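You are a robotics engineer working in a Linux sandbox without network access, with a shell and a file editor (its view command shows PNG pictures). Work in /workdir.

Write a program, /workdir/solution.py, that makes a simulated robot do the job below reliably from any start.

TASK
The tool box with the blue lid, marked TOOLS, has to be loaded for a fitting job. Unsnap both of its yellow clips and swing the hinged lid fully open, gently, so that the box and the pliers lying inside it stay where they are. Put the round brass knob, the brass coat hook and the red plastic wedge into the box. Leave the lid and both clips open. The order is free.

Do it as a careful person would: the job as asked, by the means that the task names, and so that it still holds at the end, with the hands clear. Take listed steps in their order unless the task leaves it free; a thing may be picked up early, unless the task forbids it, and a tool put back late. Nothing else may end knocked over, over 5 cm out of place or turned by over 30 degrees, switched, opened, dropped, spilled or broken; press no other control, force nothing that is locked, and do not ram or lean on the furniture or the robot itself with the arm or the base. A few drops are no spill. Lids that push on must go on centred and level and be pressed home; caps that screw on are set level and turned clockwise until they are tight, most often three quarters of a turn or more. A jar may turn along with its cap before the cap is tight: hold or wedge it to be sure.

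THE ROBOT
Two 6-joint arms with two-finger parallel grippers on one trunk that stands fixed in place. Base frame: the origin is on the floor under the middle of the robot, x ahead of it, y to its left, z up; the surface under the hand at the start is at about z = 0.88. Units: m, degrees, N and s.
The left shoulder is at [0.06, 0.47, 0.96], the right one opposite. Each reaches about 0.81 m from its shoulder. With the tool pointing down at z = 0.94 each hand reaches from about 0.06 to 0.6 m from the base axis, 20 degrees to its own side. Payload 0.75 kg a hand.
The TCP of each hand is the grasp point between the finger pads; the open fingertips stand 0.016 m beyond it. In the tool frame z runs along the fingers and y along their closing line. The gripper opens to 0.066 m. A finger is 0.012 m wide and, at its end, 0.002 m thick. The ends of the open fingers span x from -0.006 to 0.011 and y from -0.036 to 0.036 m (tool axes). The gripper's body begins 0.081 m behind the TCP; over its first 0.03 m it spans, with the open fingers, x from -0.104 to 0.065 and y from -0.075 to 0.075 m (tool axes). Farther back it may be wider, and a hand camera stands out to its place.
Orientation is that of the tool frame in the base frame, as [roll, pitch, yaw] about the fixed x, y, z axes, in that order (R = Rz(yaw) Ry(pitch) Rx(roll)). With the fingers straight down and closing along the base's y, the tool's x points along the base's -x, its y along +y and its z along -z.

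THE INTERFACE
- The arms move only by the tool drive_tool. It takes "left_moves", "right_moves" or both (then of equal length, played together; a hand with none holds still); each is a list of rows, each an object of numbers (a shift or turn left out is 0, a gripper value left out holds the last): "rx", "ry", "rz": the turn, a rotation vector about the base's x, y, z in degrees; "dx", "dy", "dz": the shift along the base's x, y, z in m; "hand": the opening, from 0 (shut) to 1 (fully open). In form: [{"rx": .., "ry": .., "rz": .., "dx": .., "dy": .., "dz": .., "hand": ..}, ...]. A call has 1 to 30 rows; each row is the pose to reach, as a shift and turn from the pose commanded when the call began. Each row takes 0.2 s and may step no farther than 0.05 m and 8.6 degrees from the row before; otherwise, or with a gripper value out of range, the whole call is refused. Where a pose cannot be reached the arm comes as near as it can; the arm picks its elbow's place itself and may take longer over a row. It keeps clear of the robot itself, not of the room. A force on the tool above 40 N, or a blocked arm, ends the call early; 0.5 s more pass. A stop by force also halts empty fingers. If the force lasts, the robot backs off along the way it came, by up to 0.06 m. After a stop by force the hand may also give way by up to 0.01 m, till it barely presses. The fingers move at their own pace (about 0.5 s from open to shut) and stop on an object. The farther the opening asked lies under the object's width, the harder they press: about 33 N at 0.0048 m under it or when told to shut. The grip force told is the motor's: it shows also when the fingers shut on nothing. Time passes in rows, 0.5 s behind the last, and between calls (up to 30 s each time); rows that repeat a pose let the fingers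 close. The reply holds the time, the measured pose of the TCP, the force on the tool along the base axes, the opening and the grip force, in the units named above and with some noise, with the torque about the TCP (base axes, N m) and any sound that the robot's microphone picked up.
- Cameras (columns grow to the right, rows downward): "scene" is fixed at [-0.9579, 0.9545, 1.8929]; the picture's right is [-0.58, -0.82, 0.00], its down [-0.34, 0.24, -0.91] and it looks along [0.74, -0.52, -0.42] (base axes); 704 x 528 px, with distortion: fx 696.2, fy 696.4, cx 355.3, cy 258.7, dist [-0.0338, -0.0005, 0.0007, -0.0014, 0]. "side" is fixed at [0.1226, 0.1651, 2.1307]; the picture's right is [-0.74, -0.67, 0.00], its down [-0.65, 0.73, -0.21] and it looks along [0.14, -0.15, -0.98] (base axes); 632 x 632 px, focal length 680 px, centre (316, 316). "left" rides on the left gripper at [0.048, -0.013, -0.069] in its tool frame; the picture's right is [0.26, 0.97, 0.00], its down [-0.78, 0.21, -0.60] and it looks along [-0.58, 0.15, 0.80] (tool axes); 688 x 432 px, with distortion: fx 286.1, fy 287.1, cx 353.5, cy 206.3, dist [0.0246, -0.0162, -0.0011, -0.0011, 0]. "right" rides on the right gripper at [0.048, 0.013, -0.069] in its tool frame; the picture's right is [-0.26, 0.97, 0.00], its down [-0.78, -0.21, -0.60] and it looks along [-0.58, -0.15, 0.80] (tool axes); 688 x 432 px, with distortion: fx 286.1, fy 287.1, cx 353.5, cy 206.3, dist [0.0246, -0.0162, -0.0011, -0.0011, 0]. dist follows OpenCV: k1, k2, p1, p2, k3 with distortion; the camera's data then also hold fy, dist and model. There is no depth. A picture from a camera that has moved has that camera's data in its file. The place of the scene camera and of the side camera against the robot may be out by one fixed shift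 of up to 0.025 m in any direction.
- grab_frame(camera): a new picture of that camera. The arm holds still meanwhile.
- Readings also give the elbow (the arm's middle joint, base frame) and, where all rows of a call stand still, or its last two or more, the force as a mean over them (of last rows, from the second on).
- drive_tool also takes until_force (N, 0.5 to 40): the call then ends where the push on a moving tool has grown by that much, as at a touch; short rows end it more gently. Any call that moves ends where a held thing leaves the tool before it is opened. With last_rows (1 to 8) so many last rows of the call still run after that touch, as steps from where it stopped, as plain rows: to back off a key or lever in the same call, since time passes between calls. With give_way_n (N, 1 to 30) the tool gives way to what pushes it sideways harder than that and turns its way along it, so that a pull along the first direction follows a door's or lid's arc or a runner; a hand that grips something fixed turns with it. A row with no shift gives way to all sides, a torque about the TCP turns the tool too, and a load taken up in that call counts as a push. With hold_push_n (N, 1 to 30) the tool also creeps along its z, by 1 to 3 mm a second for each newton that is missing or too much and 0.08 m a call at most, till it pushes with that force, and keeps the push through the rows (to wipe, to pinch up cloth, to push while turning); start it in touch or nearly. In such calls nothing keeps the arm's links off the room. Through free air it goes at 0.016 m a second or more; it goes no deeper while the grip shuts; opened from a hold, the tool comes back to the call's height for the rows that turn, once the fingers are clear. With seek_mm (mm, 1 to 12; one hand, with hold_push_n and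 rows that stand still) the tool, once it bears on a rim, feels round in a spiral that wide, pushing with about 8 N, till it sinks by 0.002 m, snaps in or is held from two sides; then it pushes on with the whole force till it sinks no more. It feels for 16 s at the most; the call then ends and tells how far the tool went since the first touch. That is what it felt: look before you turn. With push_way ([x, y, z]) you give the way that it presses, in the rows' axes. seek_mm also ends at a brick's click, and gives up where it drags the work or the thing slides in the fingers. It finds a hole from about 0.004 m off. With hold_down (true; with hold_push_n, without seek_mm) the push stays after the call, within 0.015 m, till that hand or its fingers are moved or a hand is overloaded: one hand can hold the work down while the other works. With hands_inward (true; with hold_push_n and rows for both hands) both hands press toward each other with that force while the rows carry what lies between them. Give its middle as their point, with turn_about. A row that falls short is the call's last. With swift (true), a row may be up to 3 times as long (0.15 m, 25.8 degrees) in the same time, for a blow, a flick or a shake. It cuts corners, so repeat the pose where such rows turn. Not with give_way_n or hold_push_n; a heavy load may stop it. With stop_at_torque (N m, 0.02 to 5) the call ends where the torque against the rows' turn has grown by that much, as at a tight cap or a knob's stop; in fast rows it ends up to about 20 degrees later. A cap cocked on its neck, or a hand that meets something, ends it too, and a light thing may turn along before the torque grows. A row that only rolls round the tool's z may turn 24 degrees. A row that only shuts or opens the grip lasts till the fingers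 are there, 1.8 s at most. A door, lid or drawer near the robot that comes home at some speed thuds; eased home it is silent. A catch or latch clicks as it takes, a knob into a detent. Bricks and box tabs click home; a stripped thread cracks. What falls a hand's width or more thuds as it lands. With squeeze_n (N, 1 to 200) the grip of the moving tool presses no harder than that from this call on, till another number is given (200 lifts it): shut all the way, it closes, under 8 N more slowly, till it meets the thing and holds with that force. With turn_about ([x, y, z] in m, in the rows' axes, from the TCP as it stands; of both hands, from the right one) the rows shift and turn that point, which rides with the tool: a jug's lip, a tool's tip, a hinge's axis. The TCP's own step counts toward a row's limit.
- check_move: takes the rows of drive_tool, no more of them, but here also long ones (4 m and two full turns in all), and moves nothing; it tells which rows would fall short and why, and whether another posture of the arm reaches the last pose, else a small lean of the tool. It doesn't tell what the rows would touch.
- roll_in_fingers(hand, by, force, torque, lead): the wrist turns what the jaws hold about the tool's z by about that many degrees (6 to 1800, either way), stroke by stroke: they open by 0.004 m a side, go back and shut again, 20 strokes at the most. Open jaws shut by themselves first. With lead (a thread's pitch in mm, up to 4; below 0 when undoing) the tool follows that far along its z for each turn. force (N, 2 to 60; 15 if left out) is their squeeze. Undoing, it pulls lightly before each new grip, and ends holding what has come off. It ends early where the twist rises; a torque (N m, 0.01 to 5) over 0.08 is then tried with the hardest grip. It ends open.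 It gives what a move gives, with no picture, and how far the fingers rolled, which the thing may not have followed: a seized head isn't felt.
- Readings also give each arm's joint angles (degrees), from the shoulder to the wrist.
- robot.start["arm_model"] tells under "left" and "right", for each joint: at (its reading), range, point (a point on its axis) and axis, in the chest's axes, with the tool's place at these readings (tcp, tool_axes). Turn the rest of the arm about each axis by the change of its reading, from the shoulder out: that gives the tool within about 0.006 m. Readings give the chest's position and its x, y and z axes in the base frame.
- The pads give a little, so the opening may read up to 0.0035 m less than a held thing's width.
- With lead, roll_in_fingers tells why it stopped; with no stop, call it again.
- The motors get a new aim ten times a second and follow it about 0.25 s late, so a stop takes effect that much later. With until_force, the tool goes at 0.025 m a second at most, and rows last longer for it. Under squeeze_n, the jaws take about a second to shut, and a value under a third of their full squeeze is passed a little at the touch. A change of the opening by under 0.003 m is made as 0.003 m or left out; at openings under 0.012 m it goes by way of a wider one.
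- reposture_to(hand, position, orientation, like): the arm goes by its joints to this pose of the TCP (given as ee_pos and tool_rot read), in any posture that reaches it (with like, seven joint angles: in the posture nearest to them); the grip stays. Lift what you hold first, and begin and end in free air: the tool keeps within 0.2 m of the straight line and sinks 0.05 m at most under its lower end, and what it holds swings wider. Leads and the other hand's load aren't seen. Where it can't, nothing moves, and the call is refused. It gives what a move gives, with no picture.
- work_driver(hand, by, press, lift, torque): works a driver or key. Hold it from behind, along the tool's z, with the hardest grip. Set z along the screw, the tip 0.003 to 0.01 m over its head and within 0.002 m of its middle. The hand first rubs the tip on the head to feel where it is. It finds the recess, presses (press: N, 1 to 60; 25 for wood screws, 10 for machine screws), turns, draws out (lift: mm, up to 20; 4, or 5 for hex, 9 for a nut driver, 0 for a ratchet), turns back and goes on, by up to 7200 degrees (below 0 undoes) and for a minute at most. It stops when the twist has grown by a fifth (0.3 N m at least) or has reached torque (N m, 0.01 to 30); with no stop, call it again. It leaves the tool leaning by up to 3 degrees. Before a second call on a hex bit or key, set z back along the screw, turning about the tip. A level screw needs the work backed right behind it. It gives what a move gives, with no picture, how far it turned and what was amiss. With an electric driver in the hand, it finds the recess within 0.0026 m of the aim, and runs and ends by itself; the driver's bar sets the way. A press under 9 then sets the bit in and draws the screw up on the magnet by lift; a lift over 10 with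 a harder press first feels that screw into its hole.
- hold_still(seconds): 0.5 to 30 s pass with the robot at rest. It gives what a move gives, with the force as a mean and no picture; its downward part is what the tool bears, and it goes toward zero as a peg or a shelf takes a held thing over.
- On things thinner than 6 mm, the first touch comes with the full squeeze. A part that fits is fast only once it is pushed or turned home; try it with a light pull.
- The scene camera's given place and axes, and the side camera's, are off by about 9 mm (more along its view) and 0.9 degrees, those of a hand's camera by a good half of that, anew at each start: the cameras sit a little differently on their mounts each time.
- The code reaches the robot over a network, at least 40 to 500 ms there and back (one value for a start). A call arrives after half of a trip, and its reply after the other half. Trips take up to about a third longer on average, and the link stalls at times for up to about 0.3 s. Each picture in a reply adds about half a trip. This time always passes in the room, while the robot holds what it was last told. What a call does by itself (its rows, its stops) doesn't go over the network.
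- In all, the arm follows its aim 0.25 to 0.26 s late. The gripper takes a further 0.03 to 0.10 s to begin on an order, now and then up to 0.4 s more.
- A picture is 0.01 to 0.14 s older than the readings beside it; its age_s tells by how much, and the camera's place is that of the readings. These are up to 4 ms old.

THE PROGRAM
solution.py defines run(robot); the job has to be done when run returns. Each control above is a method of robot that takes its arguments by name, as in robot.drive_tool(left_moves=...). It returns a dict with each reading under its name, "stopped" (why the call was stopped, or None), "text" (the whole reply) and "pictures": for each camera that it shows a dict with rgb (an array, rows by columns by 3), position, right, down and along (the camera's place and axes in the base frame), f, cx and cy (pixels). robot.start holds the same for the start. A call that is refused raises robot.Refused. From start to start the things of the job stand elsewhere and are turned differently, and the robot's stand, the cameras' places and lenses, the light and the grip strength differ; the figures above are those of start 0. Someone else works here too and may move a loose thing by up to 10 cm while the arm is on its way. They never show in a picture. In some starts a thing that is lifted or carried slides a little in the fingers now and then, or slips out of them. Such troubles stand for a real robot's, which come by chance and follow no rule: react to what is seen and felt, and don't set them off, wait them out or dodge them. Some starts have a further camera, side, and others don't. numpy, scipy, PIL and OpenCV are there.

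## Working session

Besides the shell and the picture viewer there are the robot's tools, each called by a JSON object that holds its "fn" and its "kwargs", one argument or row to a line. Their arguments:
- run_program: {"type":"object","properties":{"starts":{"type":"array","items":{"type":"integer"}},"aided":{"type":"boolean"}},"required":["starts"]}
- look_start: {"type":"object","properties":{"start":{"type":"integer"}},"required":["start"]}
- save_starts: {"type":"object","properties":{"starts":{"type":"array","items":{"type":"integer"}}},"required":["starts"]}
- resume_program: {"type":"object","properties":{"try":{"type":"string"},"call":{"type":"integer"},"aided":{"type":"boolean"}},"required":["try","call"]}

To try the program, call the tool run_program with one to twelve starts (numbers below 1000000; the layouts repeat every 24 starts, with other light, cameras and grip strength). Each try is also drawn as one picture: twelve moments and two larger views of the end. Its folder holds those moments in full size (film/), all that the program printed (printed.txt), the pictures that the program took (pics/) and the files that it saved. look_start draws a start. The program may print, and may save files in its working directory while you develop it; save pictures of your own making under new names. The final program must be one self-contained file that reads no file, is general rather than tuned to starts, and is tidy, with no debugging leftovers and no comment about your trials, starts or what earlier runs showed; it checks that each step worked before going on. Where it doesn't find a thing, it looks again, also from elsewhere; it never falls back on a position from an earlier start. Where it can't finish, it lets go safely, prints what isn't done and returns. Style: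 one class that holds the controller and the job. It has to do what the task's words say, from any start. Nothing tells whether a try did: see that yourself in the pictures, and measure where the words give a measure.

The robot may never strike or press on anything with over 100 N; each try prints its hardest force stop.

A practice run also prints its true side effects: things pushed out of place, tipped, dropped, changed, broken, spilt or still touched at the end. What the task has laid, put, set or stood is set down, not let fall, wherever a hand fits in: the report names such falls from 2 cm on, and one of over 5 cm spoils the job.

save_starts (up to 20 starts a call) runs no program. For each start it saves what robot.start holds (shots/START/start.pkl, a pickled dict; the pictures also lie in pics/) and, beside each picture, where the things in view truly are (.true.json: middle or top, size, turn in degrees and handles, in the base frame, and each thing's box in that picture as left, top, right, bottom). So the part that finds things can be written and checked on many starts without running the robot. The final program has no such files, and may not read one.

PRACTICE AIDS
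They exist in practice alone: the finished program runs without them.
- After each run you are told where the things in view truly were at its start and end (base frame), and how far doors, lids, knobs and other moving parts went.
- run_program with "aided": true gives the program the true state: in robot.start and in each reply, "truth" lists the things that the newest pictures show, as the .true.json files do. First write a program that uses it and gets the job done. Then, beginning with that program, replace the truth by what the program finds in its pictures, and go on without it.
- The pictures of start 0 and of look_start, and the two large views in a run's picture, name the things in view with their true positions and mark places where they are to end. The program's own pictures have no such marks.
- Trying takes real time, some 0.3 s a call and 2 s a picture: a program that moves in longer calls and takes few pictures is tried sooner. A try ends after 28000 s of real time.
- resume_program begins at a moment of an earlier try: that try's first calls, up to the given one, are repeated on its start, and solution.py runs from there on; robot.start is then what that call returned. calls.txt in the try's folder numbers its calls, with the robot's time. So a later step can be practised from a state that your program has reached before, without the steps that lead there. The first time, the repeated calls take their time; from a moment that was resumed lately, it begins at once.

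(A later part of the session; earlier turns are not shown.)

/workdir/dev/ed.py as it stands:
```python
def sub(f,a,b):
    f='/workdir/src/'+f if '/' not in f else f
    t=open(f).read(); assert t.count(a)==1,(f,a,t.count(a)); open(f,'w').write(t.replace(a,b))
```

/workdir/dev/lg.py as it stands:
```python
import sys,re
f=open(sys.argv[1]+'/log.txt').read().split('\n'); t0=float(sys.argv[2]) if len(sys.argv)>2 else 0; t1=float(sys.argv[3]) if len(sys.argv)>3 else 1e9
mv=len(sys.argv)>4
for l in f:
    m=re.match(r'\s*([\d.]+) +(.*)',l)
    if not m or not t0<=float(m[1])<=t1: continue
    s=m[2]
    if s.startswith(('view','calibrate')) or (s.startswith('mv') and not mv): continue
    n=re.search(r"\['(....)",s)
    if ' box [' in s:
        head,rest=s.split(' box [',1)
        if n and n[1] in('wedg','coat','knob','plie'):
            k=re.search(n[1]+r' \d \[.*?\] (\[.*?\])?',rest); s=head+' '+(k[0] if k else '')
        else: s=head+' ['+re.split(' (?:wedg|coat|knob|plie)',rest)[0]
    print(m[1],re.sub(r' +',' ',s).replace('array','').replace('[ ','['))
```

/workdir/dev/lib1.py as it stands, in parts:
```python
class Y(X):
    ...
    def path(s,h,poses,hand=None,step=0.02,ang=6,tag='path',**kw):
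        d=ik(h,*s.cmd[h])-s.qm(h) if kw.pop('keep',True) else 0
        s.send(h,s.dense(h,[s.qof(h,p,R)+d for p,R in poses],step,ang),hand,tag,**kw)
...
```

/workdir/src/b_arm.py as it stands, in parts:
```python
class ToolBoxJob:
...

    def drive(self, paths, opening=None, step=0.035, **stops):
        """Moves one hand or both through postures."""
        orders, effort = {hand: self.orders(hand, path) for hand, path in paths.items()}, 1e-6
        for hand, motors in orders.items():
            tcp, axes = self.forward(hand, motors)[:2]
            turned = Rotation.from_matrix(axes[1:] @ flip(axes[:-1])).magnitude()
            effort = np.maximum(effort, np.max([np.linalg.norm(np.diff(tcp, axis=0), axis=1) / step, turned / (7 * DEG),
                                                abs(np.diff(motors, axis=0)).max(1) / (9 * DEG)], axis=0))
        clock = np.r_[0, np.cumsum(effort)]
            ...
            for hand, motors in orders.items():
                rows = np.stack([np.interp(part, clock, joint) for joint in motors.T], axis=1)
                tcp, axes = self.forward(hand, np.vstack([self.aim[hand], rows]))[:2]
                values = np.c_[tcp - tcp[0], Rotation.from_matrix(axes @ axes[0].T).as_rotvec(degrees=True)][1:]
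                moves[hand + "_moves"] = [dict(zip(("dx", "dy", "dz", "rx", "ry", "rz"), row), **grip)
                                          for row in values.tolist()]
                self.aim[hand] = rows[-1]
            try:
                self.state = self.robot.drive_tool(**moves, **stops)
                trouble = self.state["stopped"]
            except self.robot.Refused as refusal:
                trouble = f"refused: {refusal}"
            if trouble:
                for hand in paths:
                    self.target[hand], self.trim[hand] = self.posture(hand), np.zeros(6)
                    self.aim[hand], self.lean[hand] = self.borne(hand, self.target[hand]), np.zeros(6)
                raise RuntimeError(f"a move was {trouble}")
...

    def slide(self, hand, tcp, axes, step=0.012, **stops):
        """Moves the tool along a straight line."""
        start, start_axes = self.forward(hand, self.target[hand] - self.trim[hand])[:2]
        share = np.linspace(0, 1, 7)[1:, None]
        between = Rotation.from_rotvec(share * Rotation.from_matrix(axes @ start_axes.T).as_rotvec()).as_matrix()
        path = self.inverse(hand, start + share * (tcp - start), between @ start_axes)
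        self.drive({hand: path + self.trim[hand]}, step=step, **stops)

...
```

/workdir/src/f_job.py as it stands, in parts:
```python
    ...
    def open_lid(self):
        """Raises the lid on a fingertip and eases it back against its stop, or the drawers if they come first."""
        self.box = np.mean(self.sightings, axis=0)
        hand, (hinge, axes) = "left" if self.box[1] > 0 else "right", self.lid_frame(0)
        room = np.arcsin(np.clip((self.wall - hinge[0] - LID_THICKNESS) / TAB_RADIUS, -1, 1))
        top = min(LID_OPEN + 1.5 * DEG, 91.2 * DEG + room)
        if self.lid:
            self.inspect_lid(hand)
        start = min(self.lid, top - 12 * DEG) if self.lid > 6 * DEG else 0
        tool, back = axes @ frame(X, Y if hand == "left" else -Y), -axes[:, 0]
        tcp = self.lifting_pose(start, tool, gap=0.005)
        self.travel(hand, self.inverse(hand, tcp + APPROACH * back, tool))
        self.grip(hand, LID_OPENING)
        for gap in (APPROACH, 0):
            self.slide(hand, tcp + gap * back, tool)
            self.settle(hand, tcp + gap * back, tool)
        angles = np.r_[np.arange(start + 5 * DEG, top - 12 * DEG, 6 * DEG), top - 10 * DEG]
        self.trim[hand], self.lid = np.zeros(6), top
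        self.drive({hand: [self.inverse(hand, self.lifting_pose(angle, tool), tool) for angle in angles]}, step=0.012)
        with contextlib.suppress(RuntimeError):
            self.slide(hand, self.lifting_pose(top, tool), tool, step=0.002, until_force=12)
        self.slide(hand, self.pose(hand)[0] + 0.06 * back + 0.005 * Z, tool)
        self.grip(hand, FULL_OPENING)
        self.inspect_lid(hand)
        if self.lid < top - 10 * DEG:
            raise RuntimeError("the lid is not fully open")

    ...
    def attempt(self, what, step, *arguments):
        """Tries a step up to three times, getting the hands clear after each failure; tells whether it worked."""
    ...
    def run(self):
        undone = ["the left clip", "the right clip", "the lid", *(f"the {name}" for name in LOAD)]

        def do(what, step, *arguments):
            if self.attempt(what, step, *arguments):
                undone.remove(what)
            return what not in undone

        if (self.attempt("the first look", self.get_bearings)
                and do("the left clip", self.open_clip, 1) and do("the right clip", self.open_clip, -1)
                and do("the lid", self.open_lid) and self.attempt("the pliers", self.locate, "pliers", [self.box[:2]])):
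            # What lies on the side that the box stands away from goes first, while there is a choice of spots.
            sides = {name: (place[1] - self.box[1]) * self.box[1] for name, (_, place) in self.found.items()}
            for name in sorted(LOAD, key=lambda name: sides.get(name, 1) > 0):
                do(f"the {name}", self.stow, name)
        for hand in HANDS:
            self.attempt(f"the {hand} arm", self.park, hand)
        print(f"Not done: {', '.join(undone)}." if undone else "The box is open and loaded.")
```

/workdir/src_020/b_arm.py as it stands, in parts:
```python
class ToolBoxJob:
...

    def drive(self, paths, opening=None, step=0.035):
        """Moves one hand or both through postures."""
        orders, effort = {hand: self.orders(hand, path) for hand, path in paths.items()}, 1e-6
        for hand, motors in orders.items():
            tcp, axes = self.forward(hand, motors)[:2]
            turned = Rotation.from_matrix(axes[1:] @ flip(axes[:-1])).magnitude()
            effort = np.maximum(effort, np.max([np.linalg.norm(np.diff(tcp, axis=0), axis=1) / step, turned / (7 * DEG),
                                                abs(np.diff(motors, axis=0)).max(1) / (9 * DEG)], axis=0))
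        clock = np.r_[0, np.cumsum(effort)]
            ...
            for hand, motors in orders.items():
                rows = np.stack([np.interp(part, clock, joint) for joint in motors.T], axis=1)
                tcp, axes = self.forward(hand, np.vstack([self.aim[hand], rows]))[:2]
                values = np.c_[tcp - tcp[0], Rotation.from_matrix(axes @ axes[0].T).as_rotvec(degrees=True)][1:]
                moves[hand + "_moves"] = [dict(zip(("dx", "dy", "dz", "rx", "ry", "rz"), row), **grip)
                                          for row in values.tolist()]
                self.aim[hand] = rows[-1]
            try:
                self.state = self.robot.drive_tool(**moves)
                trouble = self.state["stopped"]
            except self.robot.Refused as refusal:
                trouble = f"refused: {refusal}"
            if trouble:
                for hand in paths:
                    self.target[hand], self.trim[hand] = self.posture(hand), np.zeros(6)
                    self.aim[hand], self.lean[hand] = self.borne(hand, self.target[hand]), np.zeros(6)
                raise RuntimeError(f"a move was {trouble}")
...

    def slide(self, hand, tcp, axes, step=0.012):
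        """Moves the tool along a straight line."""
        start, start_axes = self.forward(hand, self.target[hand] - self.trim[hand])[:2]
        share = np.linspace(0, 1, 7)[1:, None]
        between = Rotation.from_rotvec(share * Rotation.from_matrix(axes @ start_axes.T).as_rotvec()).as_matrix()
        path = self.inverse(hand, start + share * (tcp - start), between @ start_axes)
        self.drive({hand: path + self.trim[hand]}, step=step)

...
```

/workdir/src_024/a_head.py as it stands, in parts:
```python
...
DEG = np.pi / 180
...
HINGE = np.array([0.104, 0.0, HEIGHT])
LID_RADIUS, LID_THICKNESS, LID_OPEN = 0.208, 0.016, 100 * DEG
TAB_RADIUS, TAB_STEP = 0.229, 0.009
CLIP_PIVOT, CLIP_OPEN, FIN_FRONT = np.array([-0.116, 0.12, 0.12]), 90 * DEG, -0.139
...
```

```bash
cd /workdir && for d in runs/029_* runs/023_*; do echo $d; python3 dev/lg.py $d 100 220 1 | grep -E "open_lid|inspect_lid \[" | tail -6 | grep -v "w 0.066" | sed -e 's/ q \[[^]]*\]//' | cut -c1-210 | sed -n '1,2p;4p'; done
```

```text
runs/029_start10
146.4 mv r open_lid [0.5944 -0.1992 1.2451] err [0. 0. 0.] F [-1.0, 1.6, 2.8] w 0.0302 ["stopped in row 17 (right hand): the force on the tool changed by as much as was asked; the commanded pose now lies on the
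148.3 mv r open_lid [0.5373 -0.1963 1.2452] err [2.9 3.5 -4.9] F [14.4, 11.8, 5.2] w 0.03 
151.9 open_lid [] [0.512 -0.2 0.01 ] [9, 1, 1] ang [90, 89, 85] [90.0, 90.0, 90.8]
runs/029_start130
175.5 mv r open_lid [0.5941 -0.1995 1.2453] err [0. 0. 0.] F [-0.9, 2.1, 2.3] w 0.0302 ["stopped in row 17 (right hand): the force on the tool changed by as much as was asked; the commanded pose now lies on the
177.5 mv r open_lid [0.5369 -0.1964 1.2445] err [2.8 3.8 -5.8] F [14.2, 11.7, 6.2] w 0.0299 
181.4 open_lid [] [0.51 -0.201 0.012] [7, 1, 1] ang [91, 88, 85] [90.0, 90.0, 90.8]
runs/029_start34
142.6 mv r open_lid [0.594 -0.1979 1.2448] err [0. 0. 0.] F [-0.5, 2.1, 3.1] w 0.031 ["stopped in row 17 (right hand): the force on the tool changed by as much as was asked; the commanded pose now lies on the r
144.4 mv r open_lid [0.5356 -0.1953 1.2447] err [1.6 3.4 -5.1] F [15.2, 13.6, 5.2] w 0.0306 
147.7 mv r inspect_lid [0.3196 -0.2262 1.1968] err [-0.4 1.7 2.4] F [5.8, 11.0, 6.1] w 0.0655 
runs/029_start490
163.1 mv r open_lid [0.5938 -0.2001 1.2452] err [0. 0. 0.] F [3.7, 4.1, 4.4] w 0.0303 ["stopped in row 17 (right hand): the force on the tool changed by as much as was asked; the commanded pose now lies on the 
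165.1 mv r open_lid [0.5352 -0.1967 1.2458] err [1.4 3.6 -4.5] F [14.8, 11.7, 5.4] w 0.0299 
169.0 open_lid [] [0.508 -0.201 0.003] [8, 0, 0] ang [91, 88, 85] [90.0, 90.0, 91.5]
runs/029_start58
153.2 mv r open_lid [0.5926 -0.2001 1.2447] err [0. 0. 0.] F [-2.5, 0.1, 0.1] w 0.0302 ["stopped in row 17 (right hand): the force on the tool changed by as much as was asked; the commanded pose now lies on the
155.1 mv r open_lid [0.5345 -0.1968 1.245 ] err [1.9 3.2 -4.8] F [15.1, 11.7, 5.5] w 0.0301 
158.7 mv r inspect_lid [0.3192 -0.2257 1.1968] err [-0.4 1.4 2.2] F [6.1, 12.3, 6.0] w 0.0659 
runs/029_start9
156.6 mv l open_lid [0.4887 0.0551 1.2434] err [-3.6 -1.5 0.2] F [-16.9, 19.8, -9.0] w 0.0302 
158.8 mv l open_lid [0.4308 0.047 1.2391] err [2.1 -7.1 -9.3] F [11.0, -22.4, 6.8] w 0.03 
162.4 open_lid [] [0.366 0.054 0.017] [-4, 3, 1] ang [90, 89, 96] [90.0, 90.0, 100.0]
runs/023_start10
144.1 mv r open_lid [0.595 -0.197 1.2446] err [0. 0. 0.] F [-1.4, 0.3, 1.7] w 0.0302 ["stopped in row 17 (right hand): the force on the tool changed by as much as was asked; the commanded pose now lies on the r
146.0 mv r open_lid [0.5377 -0.1939 1.2443] err [2.7 3.9 -5.3] F [14.8, 11.5, 5.0] w 0.03 
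149.4 open_lid [] [0.513 -0.199 0.013] [7, 0, 1] ang [89, 88, 84] [90.0, 90.0, 90.0]
runs/023_start324
150.1 mv r open_lid [0.5269 -0.1292 1.2425] err [-0.9 -0.2 -0.7] F [-13.0, -12.7, -8.2] w 0.0299 
152.0 mv r open_lid [0.4685 -0.1234 1.2401] err [1.6 5.6 -7.4] F [12.4, 15.7, 5.8] w 0.03 
155.9 open_lid [] [0.401 -0.128 -0.004] [-10, -5, 0] ang [88, 89, 100] [90.0, 90.0, 98.1]
runs/023_start34
139.0 mv r open_lid [0.595 -0.1978 1.2449] err [-1.9 0.2 -1.6] F [-25.9, -13.8, -10.7] w 0.0306 
141.0 mv r open_lid [0.5384 -0.1936 1.2427] err [3.4 5. -7.1] F [16.1, 12.1, 5.6] w 0.03 
144.3 mv r inspect_lid [0.3211 -0.2256 1.1952] err [0.5 2.4 0.8] F [6.3, 11.7, 6.1] w 0.0659 
```

```bash
cd /workdir && python3 - <<'E'
import sys; sys.path.insert(0,'dev')
from ed import sub
sub('f_job.py',', step=0.002, until_force=12)',', step=0.002)')
sub('f_job.py','LID_OPEN + 1.5 * DEG','LID_OPEN + 2 * DEG')
sub('b_arm.py','def drive(self, paths, opening=None, step=0.035, **stops):','def drive(self, paths, opening=None, step=0.035):')
sub('b_arm.py','self.robot.drive_tool(**moves, **stops)','self.robot.drive_tool(**moves)')
sub('b_arm.py','def slide(self, hand, tcp, axes, step=0.012, **stops):','def slide(self, hand, tcp, axes, step=0.012):')
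sub('b_arm.py','step=step, **stops)','step=step)')
sub('f_job.py','''                and do("the lid", self.open_lid) and self.attempt("the pliers", self.locate, "pliers", [self.box[:2]])):
''','''                and (do("the lid", self.open_lid) or self.lid > LID_CLEAR)
                and self.attempt("the pliers", self.locate, "pliers", [self.box[:2]])):
''')
sub('a_head.py','LID_RADIUS, LID_THICKNESS, LID_OPEN = 0.208, 0.016, 100 * DEG\n','''LID_RADIUS, LID_THICKNESS = 0.208, 0.016
# The lid's angle at its stop, and the one from which a hand can pass it.
LID_OPEN, LID_CLEAR = 100 * DEG, 75 * DEG
''')
E
cat src/*.py > solution.py; python3 -m py_compile solution.py; awk 'length>120{print FNR}' solution.py; grep -n "stops" solution.py; diff final_030.py solution.py
```

```text
53c53,55
< LID_RADIUS, LID_THICKNESS, LID_OPEN = 0.208, 0.016, 100 * DEG
---
> LID_RADIUS, LID_THICKNESS = 0.208, 0.016
> # The lid's angle at its stop, and the one from which a hand can pass it.
> LID_OPEN, LID_CLEAR = 100 * DEG, 75 * DEG
341c343
<     def drive(self, paths, opening=None, step=0.035, **stops):
---
>     def drive(self, paths, opening=None, step=0.035):
362c364
<                 self.state = self.robot.drive_tool(**moves, **stops)
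---
>                 self.state = self.robot.drive_tool(**moves)
395c397
<     def slide(self, hand, tcp, axes, step=0.012, **stops):
---
>     def slide(self, hand, tcp, axes, step=0.012):
401c403
<         self.drive({hand: path + self.trim[hand]}, step=step, **stops)
---
>         self.drive({hand: path + self.trim[hand]}, step=step)
952c954
<         top = min(LID_OPEN + 1.5 * DEG, 91.2 * DEG + room)
---
>         top = min(LID_OPEN + 2 * DEG, 91.2 * DEG + room)
967c969
<             self.slide(hand, self.lifting_pose(top, tool), tool, step=0.002, until_force=12)
---
>             self.slide(hand, self.lifting_pose(top, tool), tool, step=0.002)
1128c1130,1131
<                 and do("the lid", self.open_lid) and self.attempt("the pliers", self.locate, "pliers", [self.box[:2]])):
---
>                 and (do("the lid", self.open_lid) or self.lid > LID_CLEAR)
>                 and self.attempt("the pliers", self.locate, "pliers", [self.box[:2]])):
```

{"fn": "run_program", "kwargs": {
  "starts": [970,971,976,972,960,963,968,994,979,981,969,973]
}}

```text
start 970: the program ran to its end; ended at 643 s after 254 calls; force stops 2, the hardest at 40 N; side effects: none; picture: runs/032_start970/film.png
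truly, at the start (base frame, m): tool box left latch middle [0.386, -0.08, 1.006], turned to 0.0 degrees (shut 0.0, open 90.0); tool box right latch middle [0.386, -0.32, 1.006], turned to 0.0 degrees (shut 0.0, open 90.0); tool box lid middle [0.503, -0.2, 1.048], turned to -0.0 degrees (shut 0.0, open 100.0); cabinet knob middle [0.441, -0.534, 0.892], turned -91.0 degrees; tool box middle [0.505, -0.2, 0.96], turned -90.0 degrees; coat hook middle [0.351, 0.111, 0.887], turned 25.0 degrees; levelling wedge middle [0.592, -0.609, 0.887], turned 78.0 degrees; screw cup middle [0.465, 0.36, 0.92], turned -90.0 degrees; parts cup middle [0.42, -0.76, 0.92], turned -90.0 degrees; small angle bracket drawer middle [0.717, -0.486, 1.1], slid to 0.0 (shut 0.0, open 0.111); tiny wire connector drawer middle [0.717, 0.374, 1.202], slid to 0.0 (shut 0.0, open 0.111); tiny metric fluted dowel drawer middle [0.717, 0.374, 1.1], slid to 0.0 (shut 0.0, open 0.111); small metric wall anchor drawer middle [0.717, -0.486, 1.034], slid to -0.0 (shut 0.0, open 0.111); large angle bracket drawer middle [0.717, -0.582, 1.1], slid to 0.0 (shut 0.0, open 0.111); large inch fluted dowel drawer middle [0.717, -0.344, 1.202], slid to -0.0 (shut 0.0, open 0.111); tiny bed bolt drawer middle [0.717, -0.344, 1.1], slid to -0.0 (shut 0.0, open 0.111)
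truly, at the end (base frame, m): tool box left latch middle [0.385, -0.076, 1.0], turned to 90.0 degrees (shut 0.0, open 90.0); tool box right latch middle [0.385, -0.328, 1.0], turned to 90.0 degrees (shut 0.0, open 90.0); tool box lid middle [0.617, -0.202, 1.146], turned to 90.6 degrees (shut 0.0, open 100.0); cabinet knob middle [0.558, -0.242, 0.897], turned -85.0 degrees; tool box middle [0.504, -0.202, 0.96], turned -90.0 degrees; coat hook middle [0.504, -0.069, 0.892], turned 89.0 degrees; levelling wedge middle [0.544, -0.322, 0.892], turned 71.0 degrees; screw cup middle [0.465, 0.36, 0.92], turned -90.0 degrees; parts cup middle [0.42, -0.76, 0.92], turned -90.0 degrees; small angle bracket drawer middle [0.717, -0.486, 1.1], slid to 0.0 (shut 0.0, open 0.111); tiny wire connector drawer middle [0.717, 0.374, 1.202], slid to 0.0 (shut 0.0, open 0.111); tiny metric fluted dowel drawer middle [0.717, 0.374, 1.1], slid to 0.0 (shut 0.0, open 0.111); small metric wall anchor drawer middle [0.717, -0.486, 1.034], slid to -0.0 (shut 0.0, open 0.111); large angle bracket drawer middle [0.717, -0.582, 1.1], slid to 0.0 (shut 0.0, open 0.111); large inch fluted dowel drawer middle [0.717, -0.344, 1.202], slid to -0.0 (shut 0.0, open 0.111); tiny bed bolt drawer middle [0.717, -0.344, 1.1], slid to -0.0 (shut 0.0, open 0.111)
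truly, parts that move: tool box left latch turns from 0 (shut) to 90 (open) degrees: 0 at the start, 0 to 90 on the way, 90 at the end; tool box right latch turns from 0 (shut) to 90 (open) degrees: 0 at the start, 0 to 90 on the way, 90 at the end; tool box lid turns from 0 (shut) to 100 (open) degrees: -0 at the start, -0 to 90.6 on the way, 90.6 at the end; small angle bracket drawer slides from 0 (shut) to 111 (open) mm: 0 at the start, 0 to 0 on the way, 0 at the end; tiny wire connector drawer slides from 0 (shut) to 111 (open) mm: 0 at the start, 0 to 0 on the way, 0 at the end; tiny metric fluted dowel drawer slides from 0 (shut) to 111 (open) mm: 0 at the start, 0 to 0 on the way, 0 at the end; small metric wall anchor drawer slides from 0 (shut) to 111 (open) mm: -0 at the start, -0 to -0 on the way, -0 at the end; large angle bracket drawer slides from 0 (shut) to 111 (open) mm: 0 at the start, 0 to 0 on the way, 0 at the end
Trying again, as a move was stopped in row 1 (right hand): the force on the tool passed its limit at 40 N (the readings are from after the stop); the commanded pose is now the measured one.
Trying again, as a move was stopped in row 1 (right hand): the force on the tool passed its limit at 40 N (the readings are from after the stop); the commanded pose is now the measured one.
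Trying again, as a move was stopped in row 20 (right hand): the held thing left the tool; the commanded pose is now the measured one.
The box is open and loaded.

start 971: the program ran to its end; ended at 339 s after 177 calls; force stops 1, the hardest at 40 N; side effects: none; picture: runs/032_start971/film.png
truly, at the start (base frame, m): tool box left latch middle [0.291, 0.021, 1.006], turned to 0.0 degrees (shut 0.0, open 90.0); tool box right latch middle [0.291, -0.219, 1.006], turned to 0.0 degrees (shut 0.0, open 90.0); tool box lid middle [0.408, -0.099, 1.048], turned to -0.0 degrees (shut 0.0, open 100.0); cabinet knob middle [0.281, -0.378, 0.892], turned -134.0 degrees; tool box middle [0.41, -0.099, 0.96], turned -90.0 degrees; coat hook middle [0.323, 0.25, 0.887], turned 140.0 degrees; levelling wedge middle [0.338, -0.505, 0.887], turned 7.0 degrees; screw cup middle [0.37, 0.461, 0.92], turned -90.0 degrees; parts cup middle [0.37, -0.61, 0.92], turned -90.0 degrees; large angle bracket middle [0.635, -0.415, 1.102], turned 9.0 degrees; large angle bracket middle [0.633, -0.451, 1.102], turned -172.0 degrees; small wire connector drawer middle [0.667, 0.428, 1.202], slid to 0.0 (shut 0.0, open 0.111); small metric fluted dowel drawer middle [0.667, 0.428, 1.1], slid to 0.0 (shut 0.0, open 0.111); tiny wire connector drawer middle [0.667, 0.524, 1.202], slid to 0.0 (shut 0.0, open 0.111); large angle bracket drawer middle [0.667, -0.432, 1.1], slid to 0.0 (shut 0.0, open 0.111); tiny metric fluted dowel drawer middle [0.667, 0.524, 1.1], slid to 0.0 (shut 0.0, open 0.111)
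truly, at the end (base frame, m): tool box left latch middle [0.29, 0.027, 1.0], turned to 90.0 degrees (shut 0.0, open 90.0); tool box right latch middle [0.289, -0.226, 1.0], turned to 90.0 degrees (shut 0.0, open 90.0); tool box lid middle [0.539, -0.1, 1.143], turned to 100.0 degrees (shut 0.0, open 100.0); cabinet knob middle [0.399, 0.033, 0.897], turned -105.0 degrees; tool box middle [0.408, -0.1, 0.96], turned -90.0 degrees; coat hook middle [0.456, 0.023, 0.892], turned 60.0 degrees; levelling wedge middle [0.446, -0.228, 0.892], turned -53.0 degrees; pliers middle [0.401, -0.101, 0.893], turned -90.0 degrees; screw cup middle [0.37, 0.461, 0.92], turned -90.0 degrees; parts cup middle [0.37, -0.61, 0.92], turned -90.0 degrees; large angle bracket middle [0.635, -0.415, 1.102], turned 9.0 degrees; large angle bracket middle [0.633, -0.451, 1.102], turned -172.0 degrees; large angle bracket drawer middle [0.667, -0.432, 1.1], slid to 0.0 (shut 0.0, open 0.111); small metric wire connector drawer middle [0.667, -0.528, 1.1], slid to 0.0 (shut 0.0, open 0.111); large metric shelf pin middle [0.618, -0.425, 0.959], turned 95.0 degrees; small wire connector drawer middle [0.667, 0.428, 1.202], slid to 0.0 (shut 0.0, open 0.111)
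truly, parts that move: tool box left latch turns from 0 (shut) to 90 (open) degrees: 0 at the start, 0 to 90 on the way, 90 at the end; tool box right latch turns from 0 (shut) to 90 (open) degrees: 0 at the start, 0 to 90 on the way, 90 at the end; tool box lid turns from 0 (shut) to 100 (open) degrees: -0 at the start, -0 to 100 on the way, 100 at the end; small wire connector drawer slides from 0 (shut) to 111 (open) mm: 0 at the start, 0 to 0 on the way, 0 at the end; small metric fluted dowel drawer slides from 0 (shut) to 111 (open) mm: 0 at the start, 0 to 0 on the way, 0 at the end; tiny wire connector drawer slides from 0 (shut) to 111 (open) mm: 0 at the start, 0 to 0 on the way, 0 at the end; large angle bracket drawer slides from 0 (shut) to 111 (open) mm: 0 at the start, 0 to 0 on the way, 0 at the end; tiny metric fluted dowel drawer slides from 0 (shut) to 111 (open) mm: 0 at the start, 0 to 0 on the way, 0 at the end
Trying again, as a move was stopped in row 1 (right hand): the force on the tool passed its limit at 40 N (the readings are from after the stop); the commanded pose is now the measured one.
The box is open and loaded.

start 976: the program ran to its end; ended at 345 s after 173 calls; force stops 0; side effects: none; picture: runs/032_start976/film.png
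truly, at the start (base frame, m): tool box left latch middle [0.291, -0.018, 1.006], turned to 0.0 degrees (shut 0.0, open 90.0); tool box right latch middle [0.291, -0.258, 1.006], turned to 0.0 degrees (shut 0.0, open 90.0); tool box lid middle [0.408, -0.138, 1.048], turned to -0.0 degrees (shut 0.0, open 100.0); cabinet knob middle [0.268, -0.396, 0.892], turned -60.0 degrees; tool box middle [0.41, -0.138, 0.96], turned -90.0 degrees; coat hook middle [0.452, 0.236, 0.887], turned -51.0 degrees; levelling wedge middle [0.536, -0.571, 0.887], turned -173.0 degrees; screw cup middle [0.37, 0.422, 0.92], turned -90.0 degrees; parts cup middle [0.37, -0.61, 0.92], turned -90.0 degrees; large angle bracket middle [0.635, -0.415, 1.102], turned 9.0 degrees; small wire connector drawer middle [0.667, 0.428, 1.202], slid to 0.0 (shut 0.0, open 0.111); tiny wire connector drawer middle [0.667, 0.524, 1.202], slid to 0.0 (shut 0.0, open 0.111); large angle bracket drawer middle [0.667, -0.432, 1.1], slid to 0.0 (shut 0.0, open 0.111); small metric fluted dowel drawer middle [0.667, 0.428, 1.1], slid to 0.0 (shut 0.0, open 0.111); tiny metric fluted dowel drawer middle [0.667, 0.524, 1.1], slid to 0.0 (shut 0.0, open 0.111); small metric wire connector drawer middle [0.667, -0.528, 1.1], slid to 0.0 (shut 0.0, open 0.111)
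truly, at the end (base frame, m): tool box left latch middle [0.288, -0.014, 1.0], turned to 90.0 degrees (shut 0.0, open 90.0); tool box right latch middle [0.288, -0.266, 1.0], turned to 90.0 degrees (shut 0.0, open 90.0); tool box lid middle [0.538, -0.14, 1.143], turned to 100.0 degrees (shut 0.0, open 100.0); cabinet knob middle [0.403, 0.002, 0.897], turned -27.0 degrees; tool box middle [0.407, -0.14, 0.96], turned -90.0 degrees; coat hook middle [0.452, -0.019, 0.892], turned 65.0 degrees; levelling wedge middle [0.453, -0.26, 0.892], turned 74.0 degrees; pliers middle [0.399, -0.141, 0.893], turned -90.0 degrees; screw cup middle [0.37, 0.422, 0.92], turned -90.0 degrees; parts cup middle [0.37, -0.61, 0.92], turned -90.0 degrees; large angle bracket middle [0.635, -0.415, 1.102], turned 9.0 degrees; small wire connector drawer middle [0.667, 0.428, 1.202], slid to 0.0 (shut 0.0, open 0.111); small metric fluted dowel drawer middle [0.667, 0.428, 1.1], slid to 0.0 (shut 0.0, open 0.111); tiny wire connector drawer middle [0.667, 0.524, 1.202], slid to 0.0 (shut 0.0, open 0.111); tiny metric fluted dowel drawer middle [0.667, 0.524, 1.1], slid to 0.0 (shut 0.0, open 0.111); large angle bracket drawer middle [0.667, -0.432, 1.1], slid to 0.0 (shut 0.0, open 0.111)
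truly, parts that move: tool box left latch turns from 0 (shut) to 90 (open) degrees: 0 at the start, 0 to 90 on the way, 90 at the end; tool box right latch turns from 0 (shut) to 90 (open) degrees: 0 at the start, 0 to 90 on the way, 90 at the end; tool box lid turns from 0 (shut) to 100 (open) degrees: -0 at the start, -0 to 100 on the way, 100 at the end; small wire connector drawer slides from 0 (shut) to 111 (open) mm: 0 at the start, 0 to 0 on the way, 0 at the end; tiny wire connector drawer slides from 0 (shut) to 111 (open) mm: 0 at the start, 0 to 0 on the way, 0 at the end; large angle bracket drawer slides from 0 (shut) to 111 (open) mm: 0 at the start, 0 to 0 on the way, 0 at the end; small metric fluted dowel drawer slides from 0 (shut) to 111 (open) mm: 0 at the start, 0 to 0 on the way, 0 at the end; tiny metric fluted dowel drawer slides from 0 (shut) to 111 (open) mm: 0 at the start, 0 to 0 on the way, 0 at the end
The box is open and loaded.

start 972: the program ran to its end; ended at 1030 s after 469 calls; force stops 2, the hardest at 44 N; side effects: none; picture: runs/032_start972/film.png
truly, at the start (base frame, m): tool box left latch middle [0.291, -0.004, 1.006], turned to 0.0 degrees (shut 0.0, open 90.0); tool box right latch middle [0.291, -0.244, 1.006], turned to 0.0 degrees (shut 0.0, open 90.0); tool box lid middle [0.408, -0.124, 1.048], turned to -0.0 degrees (shut 0.0, open 100.0); cabinet knob middle [0.31, -0.404, 0.892], turned -6.0 degrees; tool box middle [0.41, -0.124, 0.96], turned -90.0 degrees; coat hook middle [0.422, 0.301, 0.887], turned 81.0 degrees; levelling wedge middle [0.396, -0.486, 0.887], turned 26.0 degrees; screw cup middle [0.37, 0.436, 0.92], turned -90.0 degrees; parts cup middle [0.37, -0.61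, 0.92], turned -90.0 degrees; medium door bumper middle [0.619, 0.316, 1.26], turned -100.0 degrees; small wire connector drawer middle [0.667, 0.428, 1.202], slid to 0.0 (shut 0.0, open 0.111); large angle bracket drawer middle [0.667, -0.432, 1.1], slid to 0.0 (shut 0.0, open 0.111); tiny wire connector drawer middle [0.667, 0.524, 1.202], slid to 0.0 (shut 0.0, open 0.111); small metric fluted dowel drawer middle [0.667, 0.428, 1.1], slid to 0.0 (shut 0.0, open 0.111); small metric wire connector drawer middle [0.667, -0.528, 1.1], slid to 0.0 (shut 0.0, open 0.111); tiny metric fluted dowel drawer middle [0.667, 0.524, 1.1], slid to 0.0 (shut 0.0, open 0.111)
truly, at the end (base frame, m): tool box left latch middle [0.292, 0.004, 1.0], turned to 90.0 degrees (shut 0.0, open 90.0); tool box right latch middle [0.29, -0.248, 1.0], turned to 90.0 degrees (shut 0.0, open 90.0); tool box lid middle [0.539, -0.124, 1.143], turned to 99.2 degrees (shut 0.0, open 100.0); cabinet knob middle [0.407, -0.255, 0.897], turned -114.0 degrees; tool box middle [0.41, -0.123, 0.96], turned -91.0 degrees; coat hook middle [0.453, 0.005, 0.892], turned 136.0 degrees; levelling wedge middle [0.395, 0.019, 0.892], turned 43.0 degrees; pliers middle [0.402, -0.124, 0.893], turned -91.0 degrees; screw cup middle [0.37, 0.436, 0.92], turned -90.0 degrees; parts cup middle [0.37, -0.61, 0.92], turned -90.0 degrees; large angle bracket drawer middle [0.667, -0.432, 1.1], slid to 0.0 (shut 0.0, open 0.111); small metric wire connector drawer middle [0.667, -0.528, 1.1], slid to 0.0 (shut 0.0, open 0.111); medium door bumper middle [0.619, 0.316, 1.26], turned -100.0 degrees; small wire connector drawer middle [0.667, 0.428, 1.202], slid to 0.0 (shut 0.0, open 0.111); tiny wire connector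 drawer middle [0.667, 0.524, 1.202], slid to 0.0 (shut 0.0, open 0.111); small metric fluted dowel drawer middle [0.667, 0.428, 1.1], slid to 0.0 (shut 0.0, open 0.111)
truly, parts that move: tool box left latch turns from 0 (shut) to 90 (open) degrees: 0 at the start, 0 to 90 on the way, 90 at the end; tool box right latch turns from 0 (shut) to 90 (open) degrees: 0 at the start, 0 to 90 on the way, 90 at the end; tool box lid turns from 0 (shut) to 100 (open) degrees: -0 at the start, -0 to 99.2 on the way, 99.2 at the end; small wire connector drawer slides from 0 (shut) to 111 (open) mm: 0 at the start, 0 to 0 on the way, 0 at the end; large angle bracket drawer slides from 0 (shut) to 111 (open) mm: 0 at the start, 0 to 0 on the way, 0 at the end; tiny wire connector drawer slides from 0 (shut) to 111 (open) mm: 0 at the start, 0 to 0 on the way, 0 at the end; small metric fluted dowel drawer slides from 0 (shut) to 111 (open) mm: 0 at the start, 0 to 0 on the way, 0 at the end; small metric wire connector drawer slides from 0 (shut) to 111 (open) mm: 0 at the start, 0 to 0 on the way, 0 at the end
Trying again, as a move was stopped in row 2 (left hand): the force on the tool passed its limit at 40 N (the readings are from after the stop); the commanded pose is now the measured one.
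Trying again, as a move was stopped in row 3 (left hand): the force on the tool passed its limit at 44 N (the readings are from after the stop); the commanded pose is now the measured one.
Trying again, as the wedge was not grasped well.
Trying again, as the wedge was not grasped well.
Trying again, as the right arm has no free way.
Trouble with the wedge: the wedge could not be set down in it.
Trying again, as the wedge was not grasped well.
Trying again, as the wedge was not grasped well.
Trouble with the wedge: the wedge could not be set down in it.
The box is open and loaded.

start 960: the program ran to its end; ended at 314 s after 156 calls; force stops 0; side effects: none; picture: runs/032_start960/film.png
truly, at the start (base frame, m): tool box left latch middle [0.291, 0.23, 1.006], turned to 0.0 degrees (shut 0.0, open 90.0); tool box right latch middle [0.291, -0.01, 1.006], turned to 0.0 degrees (shut 0.0, open 90.0); tool box lid middle [0.408, 0.11, 1.048], turned to -0.0 degrees (shut 0.0, open 100.0); cabinet knob middle [0.388, -0.169, 0.892], turned -65.0 degrees; tool box middle [0.41, 0.11, 0.96], turned -90.0 degrees; coat hook middle [0.38, 0.414, 0.887], turned -33.0 degrees; levelling wedge middle [0.348, -0.329, 0.887], turned 41.0 degrees; parts cup middle [0.37, -0.51, 0.92], turned -90.0 degrees; screw cup middle [0.37, 0.67, 0.92], turned -90.0 degrees; medium wire connector drawer middle [0.667, 0.432, 1.202], slid to 0.0 (shut 0.0, open 0.111); small metric wire connector drawer middle [0.667, -0.428, 1.1], slid to 0.0 (shut 0.0, open 0.111); medium metric fluted dowel drawer middle [0.667, 0.432, 1.1], slid to -0.0 (shut 0.0, open 0.111); small wire connector drawer middle [0.667, 0.528, 1.202], slid to 0.0 (shut 0.0, open 0.111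); large metric wire connector drawer middle [0.667, -0.524, 1.1], slid to 0.0 (shut 0.0, open 0.111); small metric fluted dowel drawer middle [0.667, 0.528, 1.1], slid to 0.0 (shut 0.0, open 0.111); medium door bumper drawer middle [0.667, 0.432, 1.268], slid to 0.0 (shut 0.0, open 0.111)
truly, at the end (base frame, m): tool box left latch middle [0.29, 0.237, 1.0], turned to 90.0 degrees (shut 0.0, open 90.0); tool box right latch middle [0.29, -0.015, 1.0], turned to 90.0 degrees (shut 0.0, open 90.0); tool box lid middle [0.539, 0.111, 1.143], turned to 100.0 degrees (shut 0.0, open 100.0); cabinet knob middle [0.467, 0.078, 0.897], turned -90.0 degrees; tool box middle [0.409, 0.111, 0.96], turned -90.0 degrees; coat hook middle [0.408, 0.25, 0.892], turned 88.0 degrees; levelling wedge middle [0.462, 0.005, 0.892], turned 90.0 degrees; pliers middle [0.401, 0.11, 0.893], turned -90.0 degrees; parts cup middle [0.37, -0.51, 0.92], turned -90.0 degrees; screw cup middle [0.37, 0.67, 0.92], turned -90.0 degrees; medium wire connector drawer middle [0.667, 0.432, 1.202], slid to 0.0 (shut 0.0, open 0.111); medium metric fluted dowel drawer middle [0.667, 0.432, 1.1], slid to -0.0 (shut 0.0, open 0.111); small wire connector drawer middle [0.667, 0.528, 1.202], slid to 0.0 (shut 0.0, open 0.111); small metric fluted dowel drawer middle [0.667, 0.528, 1.1], slid to 0.0 (shut 0.0, open 0.111); medium door bumper drawer middle [0.667, 0.432, 1.268], slid to 0.0 (shut 0.0, open 0.111); medium loose tenon drawer middle [0.667, 0.432, 1.034], slid to 0.0 (shut 0.0, open 0.111)
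truly, parts that move: tool box left latch turns from 0 (shut) to 90 (open) degrees: 0 at the start, 0 to 90 on the way, 90 at the end; tool box right latch turns from 0 (shut) to 90 (open) degrees: 0 at the start, 0 to 90 on the way, 90 at the end; tool box lid turns from 0 (shut) to 100 (open) degrees: -0 at the start, -0 to 100 on the way, 100 at the end; medium wire connector drawer slides from 0 (shut) to 111 (open) mm: 0 at the start, 0 to 0 on the way, 0 at the end; small metric wire connector drawer slides from 0 (shut) to 111 (open) mm: 0 at the start, 0 to 0 on the way, 0 at the end; medium metric fluted dowel drawer slides from 0 (shut) to 111 (open) mm: -0 at the start, -0 to -0 on the way, -0 at the end; small wire connector drawer slides from 0 (shut) to 111 (open) mm: 0 at the start, 0 to 0 on the way, 0 at the end; large metric wire connector drawer slides from 0 (shut) to 111 (open) mm: 0 at the start, 0 to 0 on the way, 0 at the end
The box is open and loaded.

start 963: the program ran to its end; ended at 380 s after 185 calls; force stops 0; side effects: none; picture: runs/032_start963/film.png
truly, at the start (base frame, m): tool box left latch middle [0.252, 0.17, 1.006], turned to 0.0 degrees (shut 0.0, open 90.0); tool box right latch middle [0.252, -0.07, 1.006], turned to 0.0 degrees (shut 0.0, open 90.0); tool box lid middle [0.369, 0.05, 1.048], turned to -0.0 degrees (shut 0.0, open 100.0); cabinet knob middle [0.278, -0.258, 0.892], turned 71.0 degrees; tool box middle [0.371, 0.05, 0.96], turned -90.0 degrees; coat hook middle [0.444, 0.376, 0.887], turned -96.0 degrees; levelling wedge middle [0.536, -0.366, 0.887], turned 155.0 degrees; parts cup middle [0.37, -0.51, 0.92], turned -90.0 degrees; screw cup middle [0.331, 0.61, 0.92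], turned -90.0 degrees; medium loose tenon middle [0.636, 0.41, 1.025], turned -176.0 degrees; medium wire connector drawer middle [0.667, 0.432, 1.202], slid to 0.0 (shut 0.0, open 0.111); medium metric fluted dowel drawer middle [0.667, 0.432, 1.1], slid to -0.0 (shut 0.0, open 0.111); small metric wire connector drawer middle [0.667, -0.428, 1.1], slid to 0.0 (shut 0.0, open 0.111); small metric fluted dowel drawer middle [0.667, 0.528, 1.1], slid to 0.0 (shut 0.0, open 0.111); large metric wire connector drawer middle [0.667, -0.524, 1.1], slid to 0.0 (shut 0.0, open 0.111); medium loose tenon drawer middle [0.667, 0.432, 1.034], slid to 0.0 (shut 0.0, open 0.111)
truly, at the end (base frame, m): tool box left latch middle [0.251, 0.178, 1.0], turned to 90.0 degrees (shut 0.0, open 90.0); tool box right latch middle [0.251, -0.074, 1.0], turned to 90.0 degrees (shut 0.0, open 90.0); tool box lid middle [0.5, 0.052, 1.143], turned to 100.0 degrees (shut 0.0, open 100.0); cabinet knob middle [0.431, 0.012, 0.897], turned -2.0 degrees; tool box middle [0.37, 0.052, 0.96], turned -90.0 degrees; coat hook middle [0.371, 0.181, 0.892], turned 88.0 degrees; levelling wedge middle [0.41, -0.072, 0.892], turned 63.0 degrees; pliers middle [0.362, 0.051, 0.893], turned -90.0 degrees; parts cup middle [0.37, -0.51, 0.92], turned -90.0 degrees; screw cup middle [0.331, 0.61, 0.92], turned -90.0 degrees; medium loose tenon middle [0.636, 0.41, 1.025], turned -176.0 degrees; medium wire connector drawer middle [0.667, 0.432, 1.202], slid to 0.0 (shut 0.0, open 0.111); small metric wire connector drawer middle [0.667, -0.428, 1.1], slid to 0.0 (shut 0.0, open 0.111); medium metric fluted dowel drawer middle [0.667, 0.432, 1.1], slid to -0.0 (shut 0.0, open 0.111); large metric wire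 connector drawer middle [0.667, -0.524, 1.1], slid to 0.0 (shut 0.0, open 0.111); small metric fluted dowel drawer middle [0.667, 0.528, 1.1], slid to 0.0 (shut 0.0, open 0.111)
truly, parts that move: tool box left latch turns from 0 (shut) to 90 (open) degrees: 0 at the start, 0 to 90 on the way, 90 at the end; tool box right latch turns from 0 (shut) to 90 (open) degrees: 0 at the start, 0 to 90 on the way, 90 at the end; tool box lid turns from 0 (shut) to 100 (open) degrees: -0 at the start, -0 to 100 on the way, 100 at the end; medium wire connector drawer slides from 0 (shut) to 111 (open) mm: 0 at the start, 0 to 0 on the way, 0 at the end; medium metric fluted dowel drawer slides from 0 (shut) to 111 (open) mm: -0 at the start, -0 to -0 on the way, -0 at the end; small metric wire connector drawer slides from 0 (shut) to 111 (open) mm: 0 at the start, 0 to 0 on the way, 0 at the end; small metric fluted dowel drawer slides from 0 (shut) to 111 (open) mm: 0 at the start, 0 to 0 on the way, 0 at the end; large metric wire connector drawer slides from 0 (shut) to 111 (open) mm: 0 at the start, 0 to 0 on the way, 0 at the end
The box is open and loaded.

start 968: the program ran to its end; ended at 308 s after 161 calls; force stops 0; side effects: none; picture: runs/032_start968/film.png
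truly, at the start (base frame, m): tool box left latch middle [0.232, 0.07, 1.006], turned to 0.0 degrees (shut 0.0, open 90.0); tool box right latch middle [0.232, -0.17, 1.006], turned to 0.0 degrees (shut 0.0, open 90.0); tool box lid middle [0.349, -0.05, 1.048], turned to -0.0 degrees (shut 0.0, open 100.0); cabinet knob middle [0.282, -0.353, 0.892], turned 7.0 degrees; tool box middle [0.351, -0.05, 0.96], turned -90.0 degrees; coat hook middle [0.327, 0.326, 0.887], turned 19.0 degrees; levelling wedge middle [0.46, -0.4, 0.887], turned 56.0 degrees; screw cup middle [0.311, 0.51, 0.92], turned -90.0 degrees; parts cup middle [0.37, -0.61, 0.92], turned -90.0 degrees; large angle bracket middle [0.635, -0.415, 1.102], turned 9.0 degrees; large angle bracket middle [0.633, -0.451, 1.102], turned -172.0 degrees; small angle bracket middle [0.643, -0.357, 1.098], turned -84.0 degrees; small wire connector drawer middle [0.667, 0.428, 1.202], slid to 0.0 (shut 0.0, open 0.111); tiny wire connector drawer middle [0.667, 0.524, 1.202], slid to 0.0 (shut 0.0, open 0.111); large angle bracket drawer middle [0.667, -0.432, 1.1], slid to 0.0 (shut 0.0, open 0.111); small metric fluted dowel drawer middle [0.667, 0.428, 1.1], slid to 0.0 (shut 0.0, open 0.111)
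truly, at the end (base frame, m): tool box left latch middle [0.231, 0.075, 1.0], turned to 90.0 degrees (shut 0.0, open 90.0); tool box right latch middle [0.231, -0.177, 1.0], turned to 90.0 degrees (shut 0.0, open 90.0); tool box lid middle [0.48, -0.051, 1.143], turned to 100.0 degrees (shut 0.0, open 100.0); cabinet knob middle [0.392, -0.161, 0.897], turned -165.0 degrees; tool box middle [0.35, -0.051, 0.96], turned -90.0 degrees; coat hook middle [0.354, 0.083, 0.892], turned 87.0 degrees; levelling wedge middle [0.311, -0.172, 0.892], turned 120.0 degrees; pliers middle [0.342, -0.052, 0.893], turned -90.0 degrees; screw cup middle [0.311, 0.51, 0.92], turned -90.0 degrees; parts cup middle [0.37, -0.61, 0.92], turned -90.0 degrees; large angle bracket middle [0.635, -0.415, 1.102], turned 9.0 degrees; large angle bracket middle [0.633, -0.451, 1.102], turned -172.0 degrees; small angle bracket middle [0.643, -0.357, 1.098], turned -84.0 degrees; large angle bracket drawer middle [0.667, -0.432, 1.1], slid to 0.0 (shut 0.0, open 0.111); small metric wire connector drawer middle [0.667, -0.528, 1.1], slid to 0.0 (shut 0.0, open 0.111); small wire connector drawer middle [0.667, 0.428, 1.202], slid to 0.0 (shut 0.0, open 0.111)
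truly, parts that move: tool box left latch turns from 0 (shut) to 90 (open) degrees: 0 at the start, 0 to 90 on the way, 90 at the end; tool box right latch turns from 0 (shut) to 90 (open) degrees: 0 at the start, 0 to 90 on the way, 90 at the end; tool box lid turns from 0 (shut) to 100 (open) degrees: -0 at the start, -0 to 100 on the way, 100 at the end; small wire connector drawer slides from 0 (shut) to 111 (open) mm: 0 at the start, 0 to 0 on the way, 0 at the end; tiny wire connector drawer slides from 0 (shut) to 111 (open) mm: 0 at the start, 0 to 0 on the way, 0 at the end; large angle bracket drawer slides from 0 (shut) to 111 (open) mm: 0 at the start, 0 to 0 on the way, 0 at the end; small metric fluted dowel drawer slides from 0 (shut) to 111 (open) mm: 0 at the start, 0 to 0 on the way, 0 at the end; tiny door bumper drawer slides from 0 (shut) to 111 (open) mm: 0 at the start, 0 to 0 on the way, 0 at the end
The box is open and loaded.

start 994: the program ran to its end; ended at 574 s after 217 calls; force stops 2, the hardest at 40 N; side effects: none; picture: runs/032_start994/film.png
truly, at the start (base frame, m): tool box left latch middle [0.386, -0.08, 1.006], turned to 0.0 degrees (shut 0.0, open 90.0); tool box right latch middle [0.386, -0.32, 1.006], turned to 0.0 degrees (shut 0.0, open 90.0); tool box lid middle [0.503, -0.2, 1.048], turned to -0.0 degrees (shut 0.0, open 100.0); cabinet knob middle [0.441, -0.534, 0.892], turned -91.0 degrees; tool box middle [0.505, -0.2, 0.96], turned -90.0 degrees; coat hook middle [0.351, 0.111, 0.887], turned 25.0 degrees; levelling wedge middle [0.592, -0.609, 0.887], turned 78.0 degrees; screw cup middle [0.465, 0.36, 0.92], turned -90.0 degrees; parts cup middle [0.42, -0.76, 0.92],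 turned -90.0 degrees; large shelf pin middle [0.665, -0.346, 1.324], turned 97.0 degrees; small angle bracket drawer middle [0.717, -0.486, 1.1], slid to 0.0 (shut 0.0, open 0.111); tiny wire connector drawer middle [0.717, 0.374, 1.202], slid to 0.0 (shut 0.0, open 0.111); tiny metric fluted dowel drawer middle [0.717, 0.374, 1.1], slid to 0.0 (shut 0.0, open 0.111); small metric wall anchor drawer middle [0.717, -0.486, 1.034], slid to -0.0 (shut 0.0, open 0.111); large angle bracket drawer middle [0.717, -0.582, 1.1], slid to 0.0 (shut 0.0, open 0.111); large inch fluted dowel drawer middle [0.717, -0.344, 1.202], slid to -0.0 (shut 0.0, open 0.111)
truly, at the end (base frame, m): tool box left latch middle [0.386, -0.075, 1.0], turned to 90.0 degrees (shut 0.0, open 90.0); tool box right latch middle [0.385, -0.327, 1.0], turned to 90.0 degrees (shut 0.0, open 90.0); tool box lid middle [0.617, -0.202, 1.146], turned to 90.2 degrees (shut 0.0, open 100.0); cabinet knob middle [0.556, -0.24, 0.897], turned 156.0 degrees; tool box middle [0.505, -0.201, 0.96], turned -90.0 degrees; coat hook middle [0.505, -0.063, 0.892], turned 88.0 degrees; levelling wedge middle [0.539, -0.323, 0.892], turned 68.0 degrees; screw cup middle [0.465, 0.36, 0.92], turned -90.0 degrees; parts cup middle [0.42, -0.76, 0.92], turned -90.0 degrees; large shelf pin middle [0.665, -0.346, 1.324], turned 97.0 degrees; small angle bracket drawer middle [0.717, -0.486, 1.1], slid to 0.0 (shut 0.0, open 0.111); tiny wire connector drawer middle [0.717, 0.374, 1.202], slid to 0.0 (shut 0.0, open 0.111); tiny metric fluted dowel drawer middle [0.717, 0.374, 1.1], slid to 0.0 (shut 0.0, open 0.111); small metric wall anchor drawer middle [0.717, -0.486, 1.034], slid to -0.0 (shut 0.0, open 0.111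); large angle bracket drawer middle [0.717, -0.582, 1.1], slid to 0.0 (shut 0.0, open 0.111); large inch fluted dowel drawer middle [0.717, -0.344, 1.202], slid to -0.0 (shut 0.0, open 0.111)
truly, parts that move: tool box left latch turns from 0 (shut) to 90 (open) degrees: 0 at the start, 0 to 90 on the way, 90 at the end; tool box right latch turns from 0 (shut) to 90 (open) degrees: 0 at the start, 0 to 90 on the way, 90 at the end; tool box lid turns from 0 (shut) to 100 (open) degrees: -0 at the start, -0 to 90.2 on the way, 90.2 at the end; small angle bracket drawer slides from 0 (shut) to 111 (open) mm: 0 at the start, 0 to 0 on the way, 0 at the end; tiny wire connector drawer slides from 0 (shut) to 111 (open) mm: 0 at the start, 0 to 0 on the way, 0 at the end; tiny metric fluted dowel drawer slides from 0 (shut) to 111 (open) mm: 0 at the start, 0 to 0 on the way, 0 at the end; small metric wall anchor drawer slides from 0 (shut) to 111 (open) mm: -0 at the start, -0 to -0 on the way, -0 at the end; large angle bracket drawer slides from 0 (shut) to 111 (open) mm: 0 at the start, 0 to 0 on the way, 0 at the end
Trying again, as a move was stopped in row 1 (right hand): the force on the tool passed its limit at 40 N (the readings are from after the stop); the commanded pose is now the measured one.
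Trying again, as a move was stopped in row 2 (right hand): the force on the tool passed its limit at 40 N (the readings are from after the stop); the commanded pose is now the measured one.
The box is open and loaded.

start 979: the program ran to its end; ended at 661 s after 253 calls; force stops 0; side effects: none; picture: runs/032_start979/film.png
truly, at the start (base frame, m): tool box left latch middle [0.341, -0.003, 1.006], turned to 0.0 degrees (shut 0.0, open 90.0); tool box right latch middle [0.341, -0.243, 1.006], turned to 0.0 degrees (shut 0.0, open 90.0); tool box lid middle [0.458, -0.123, 1.048], turned to -0.0 degrees (shut 0.0, open 100.0); cabinet knob middle [0.35, -0.401, 0.892], turned -140.0 degrees; tool box middle [0.46, -0.123, 0.96], turned -90.0 degrees; coat hook middle [0.451, 0.165, 0.887], turned -173.0 degrees; levelling wedge middle [0.487, -0.467, 0.887], turned -132.0 degrees; screw cup middle [0.42, 0.437, 0.92], turned -90.0 degrees; parts cup middle [0.42, -0.61, 0.92], turned -90.0 degrees; small wire connector drawer middle [0.717, 0.428, 1.202], slid to 0.0 (shut 0.0, open 0.111); small metric fluted dowel drawer middle [0.717, 0.428, 1.1], slid to 0.0 (shut 0.0, open 0.111); tiny wire connector drawer middle [0.717, 0.524, 1.202], slid to 0.0 (shut 0.0, open 0.111); large angle bracket drawer middle [0.717, -0.432, 1.1], slid to 0.0 (shut 0.0, open 0.111); tiny metric fluted dowel drawer middle [0.717, 0.524, 1.1], slid to 0.0 (shut 0.0, open 0.111); small metric wire connector drawer middle [0.717, -0.528, 1.1], slid to 0.0 (shut 0.0, open 0.111); small door bumper drawer middle [0.717, 0.428, 1.268], slid to -0.0 (shut 0.0, open 0.111)
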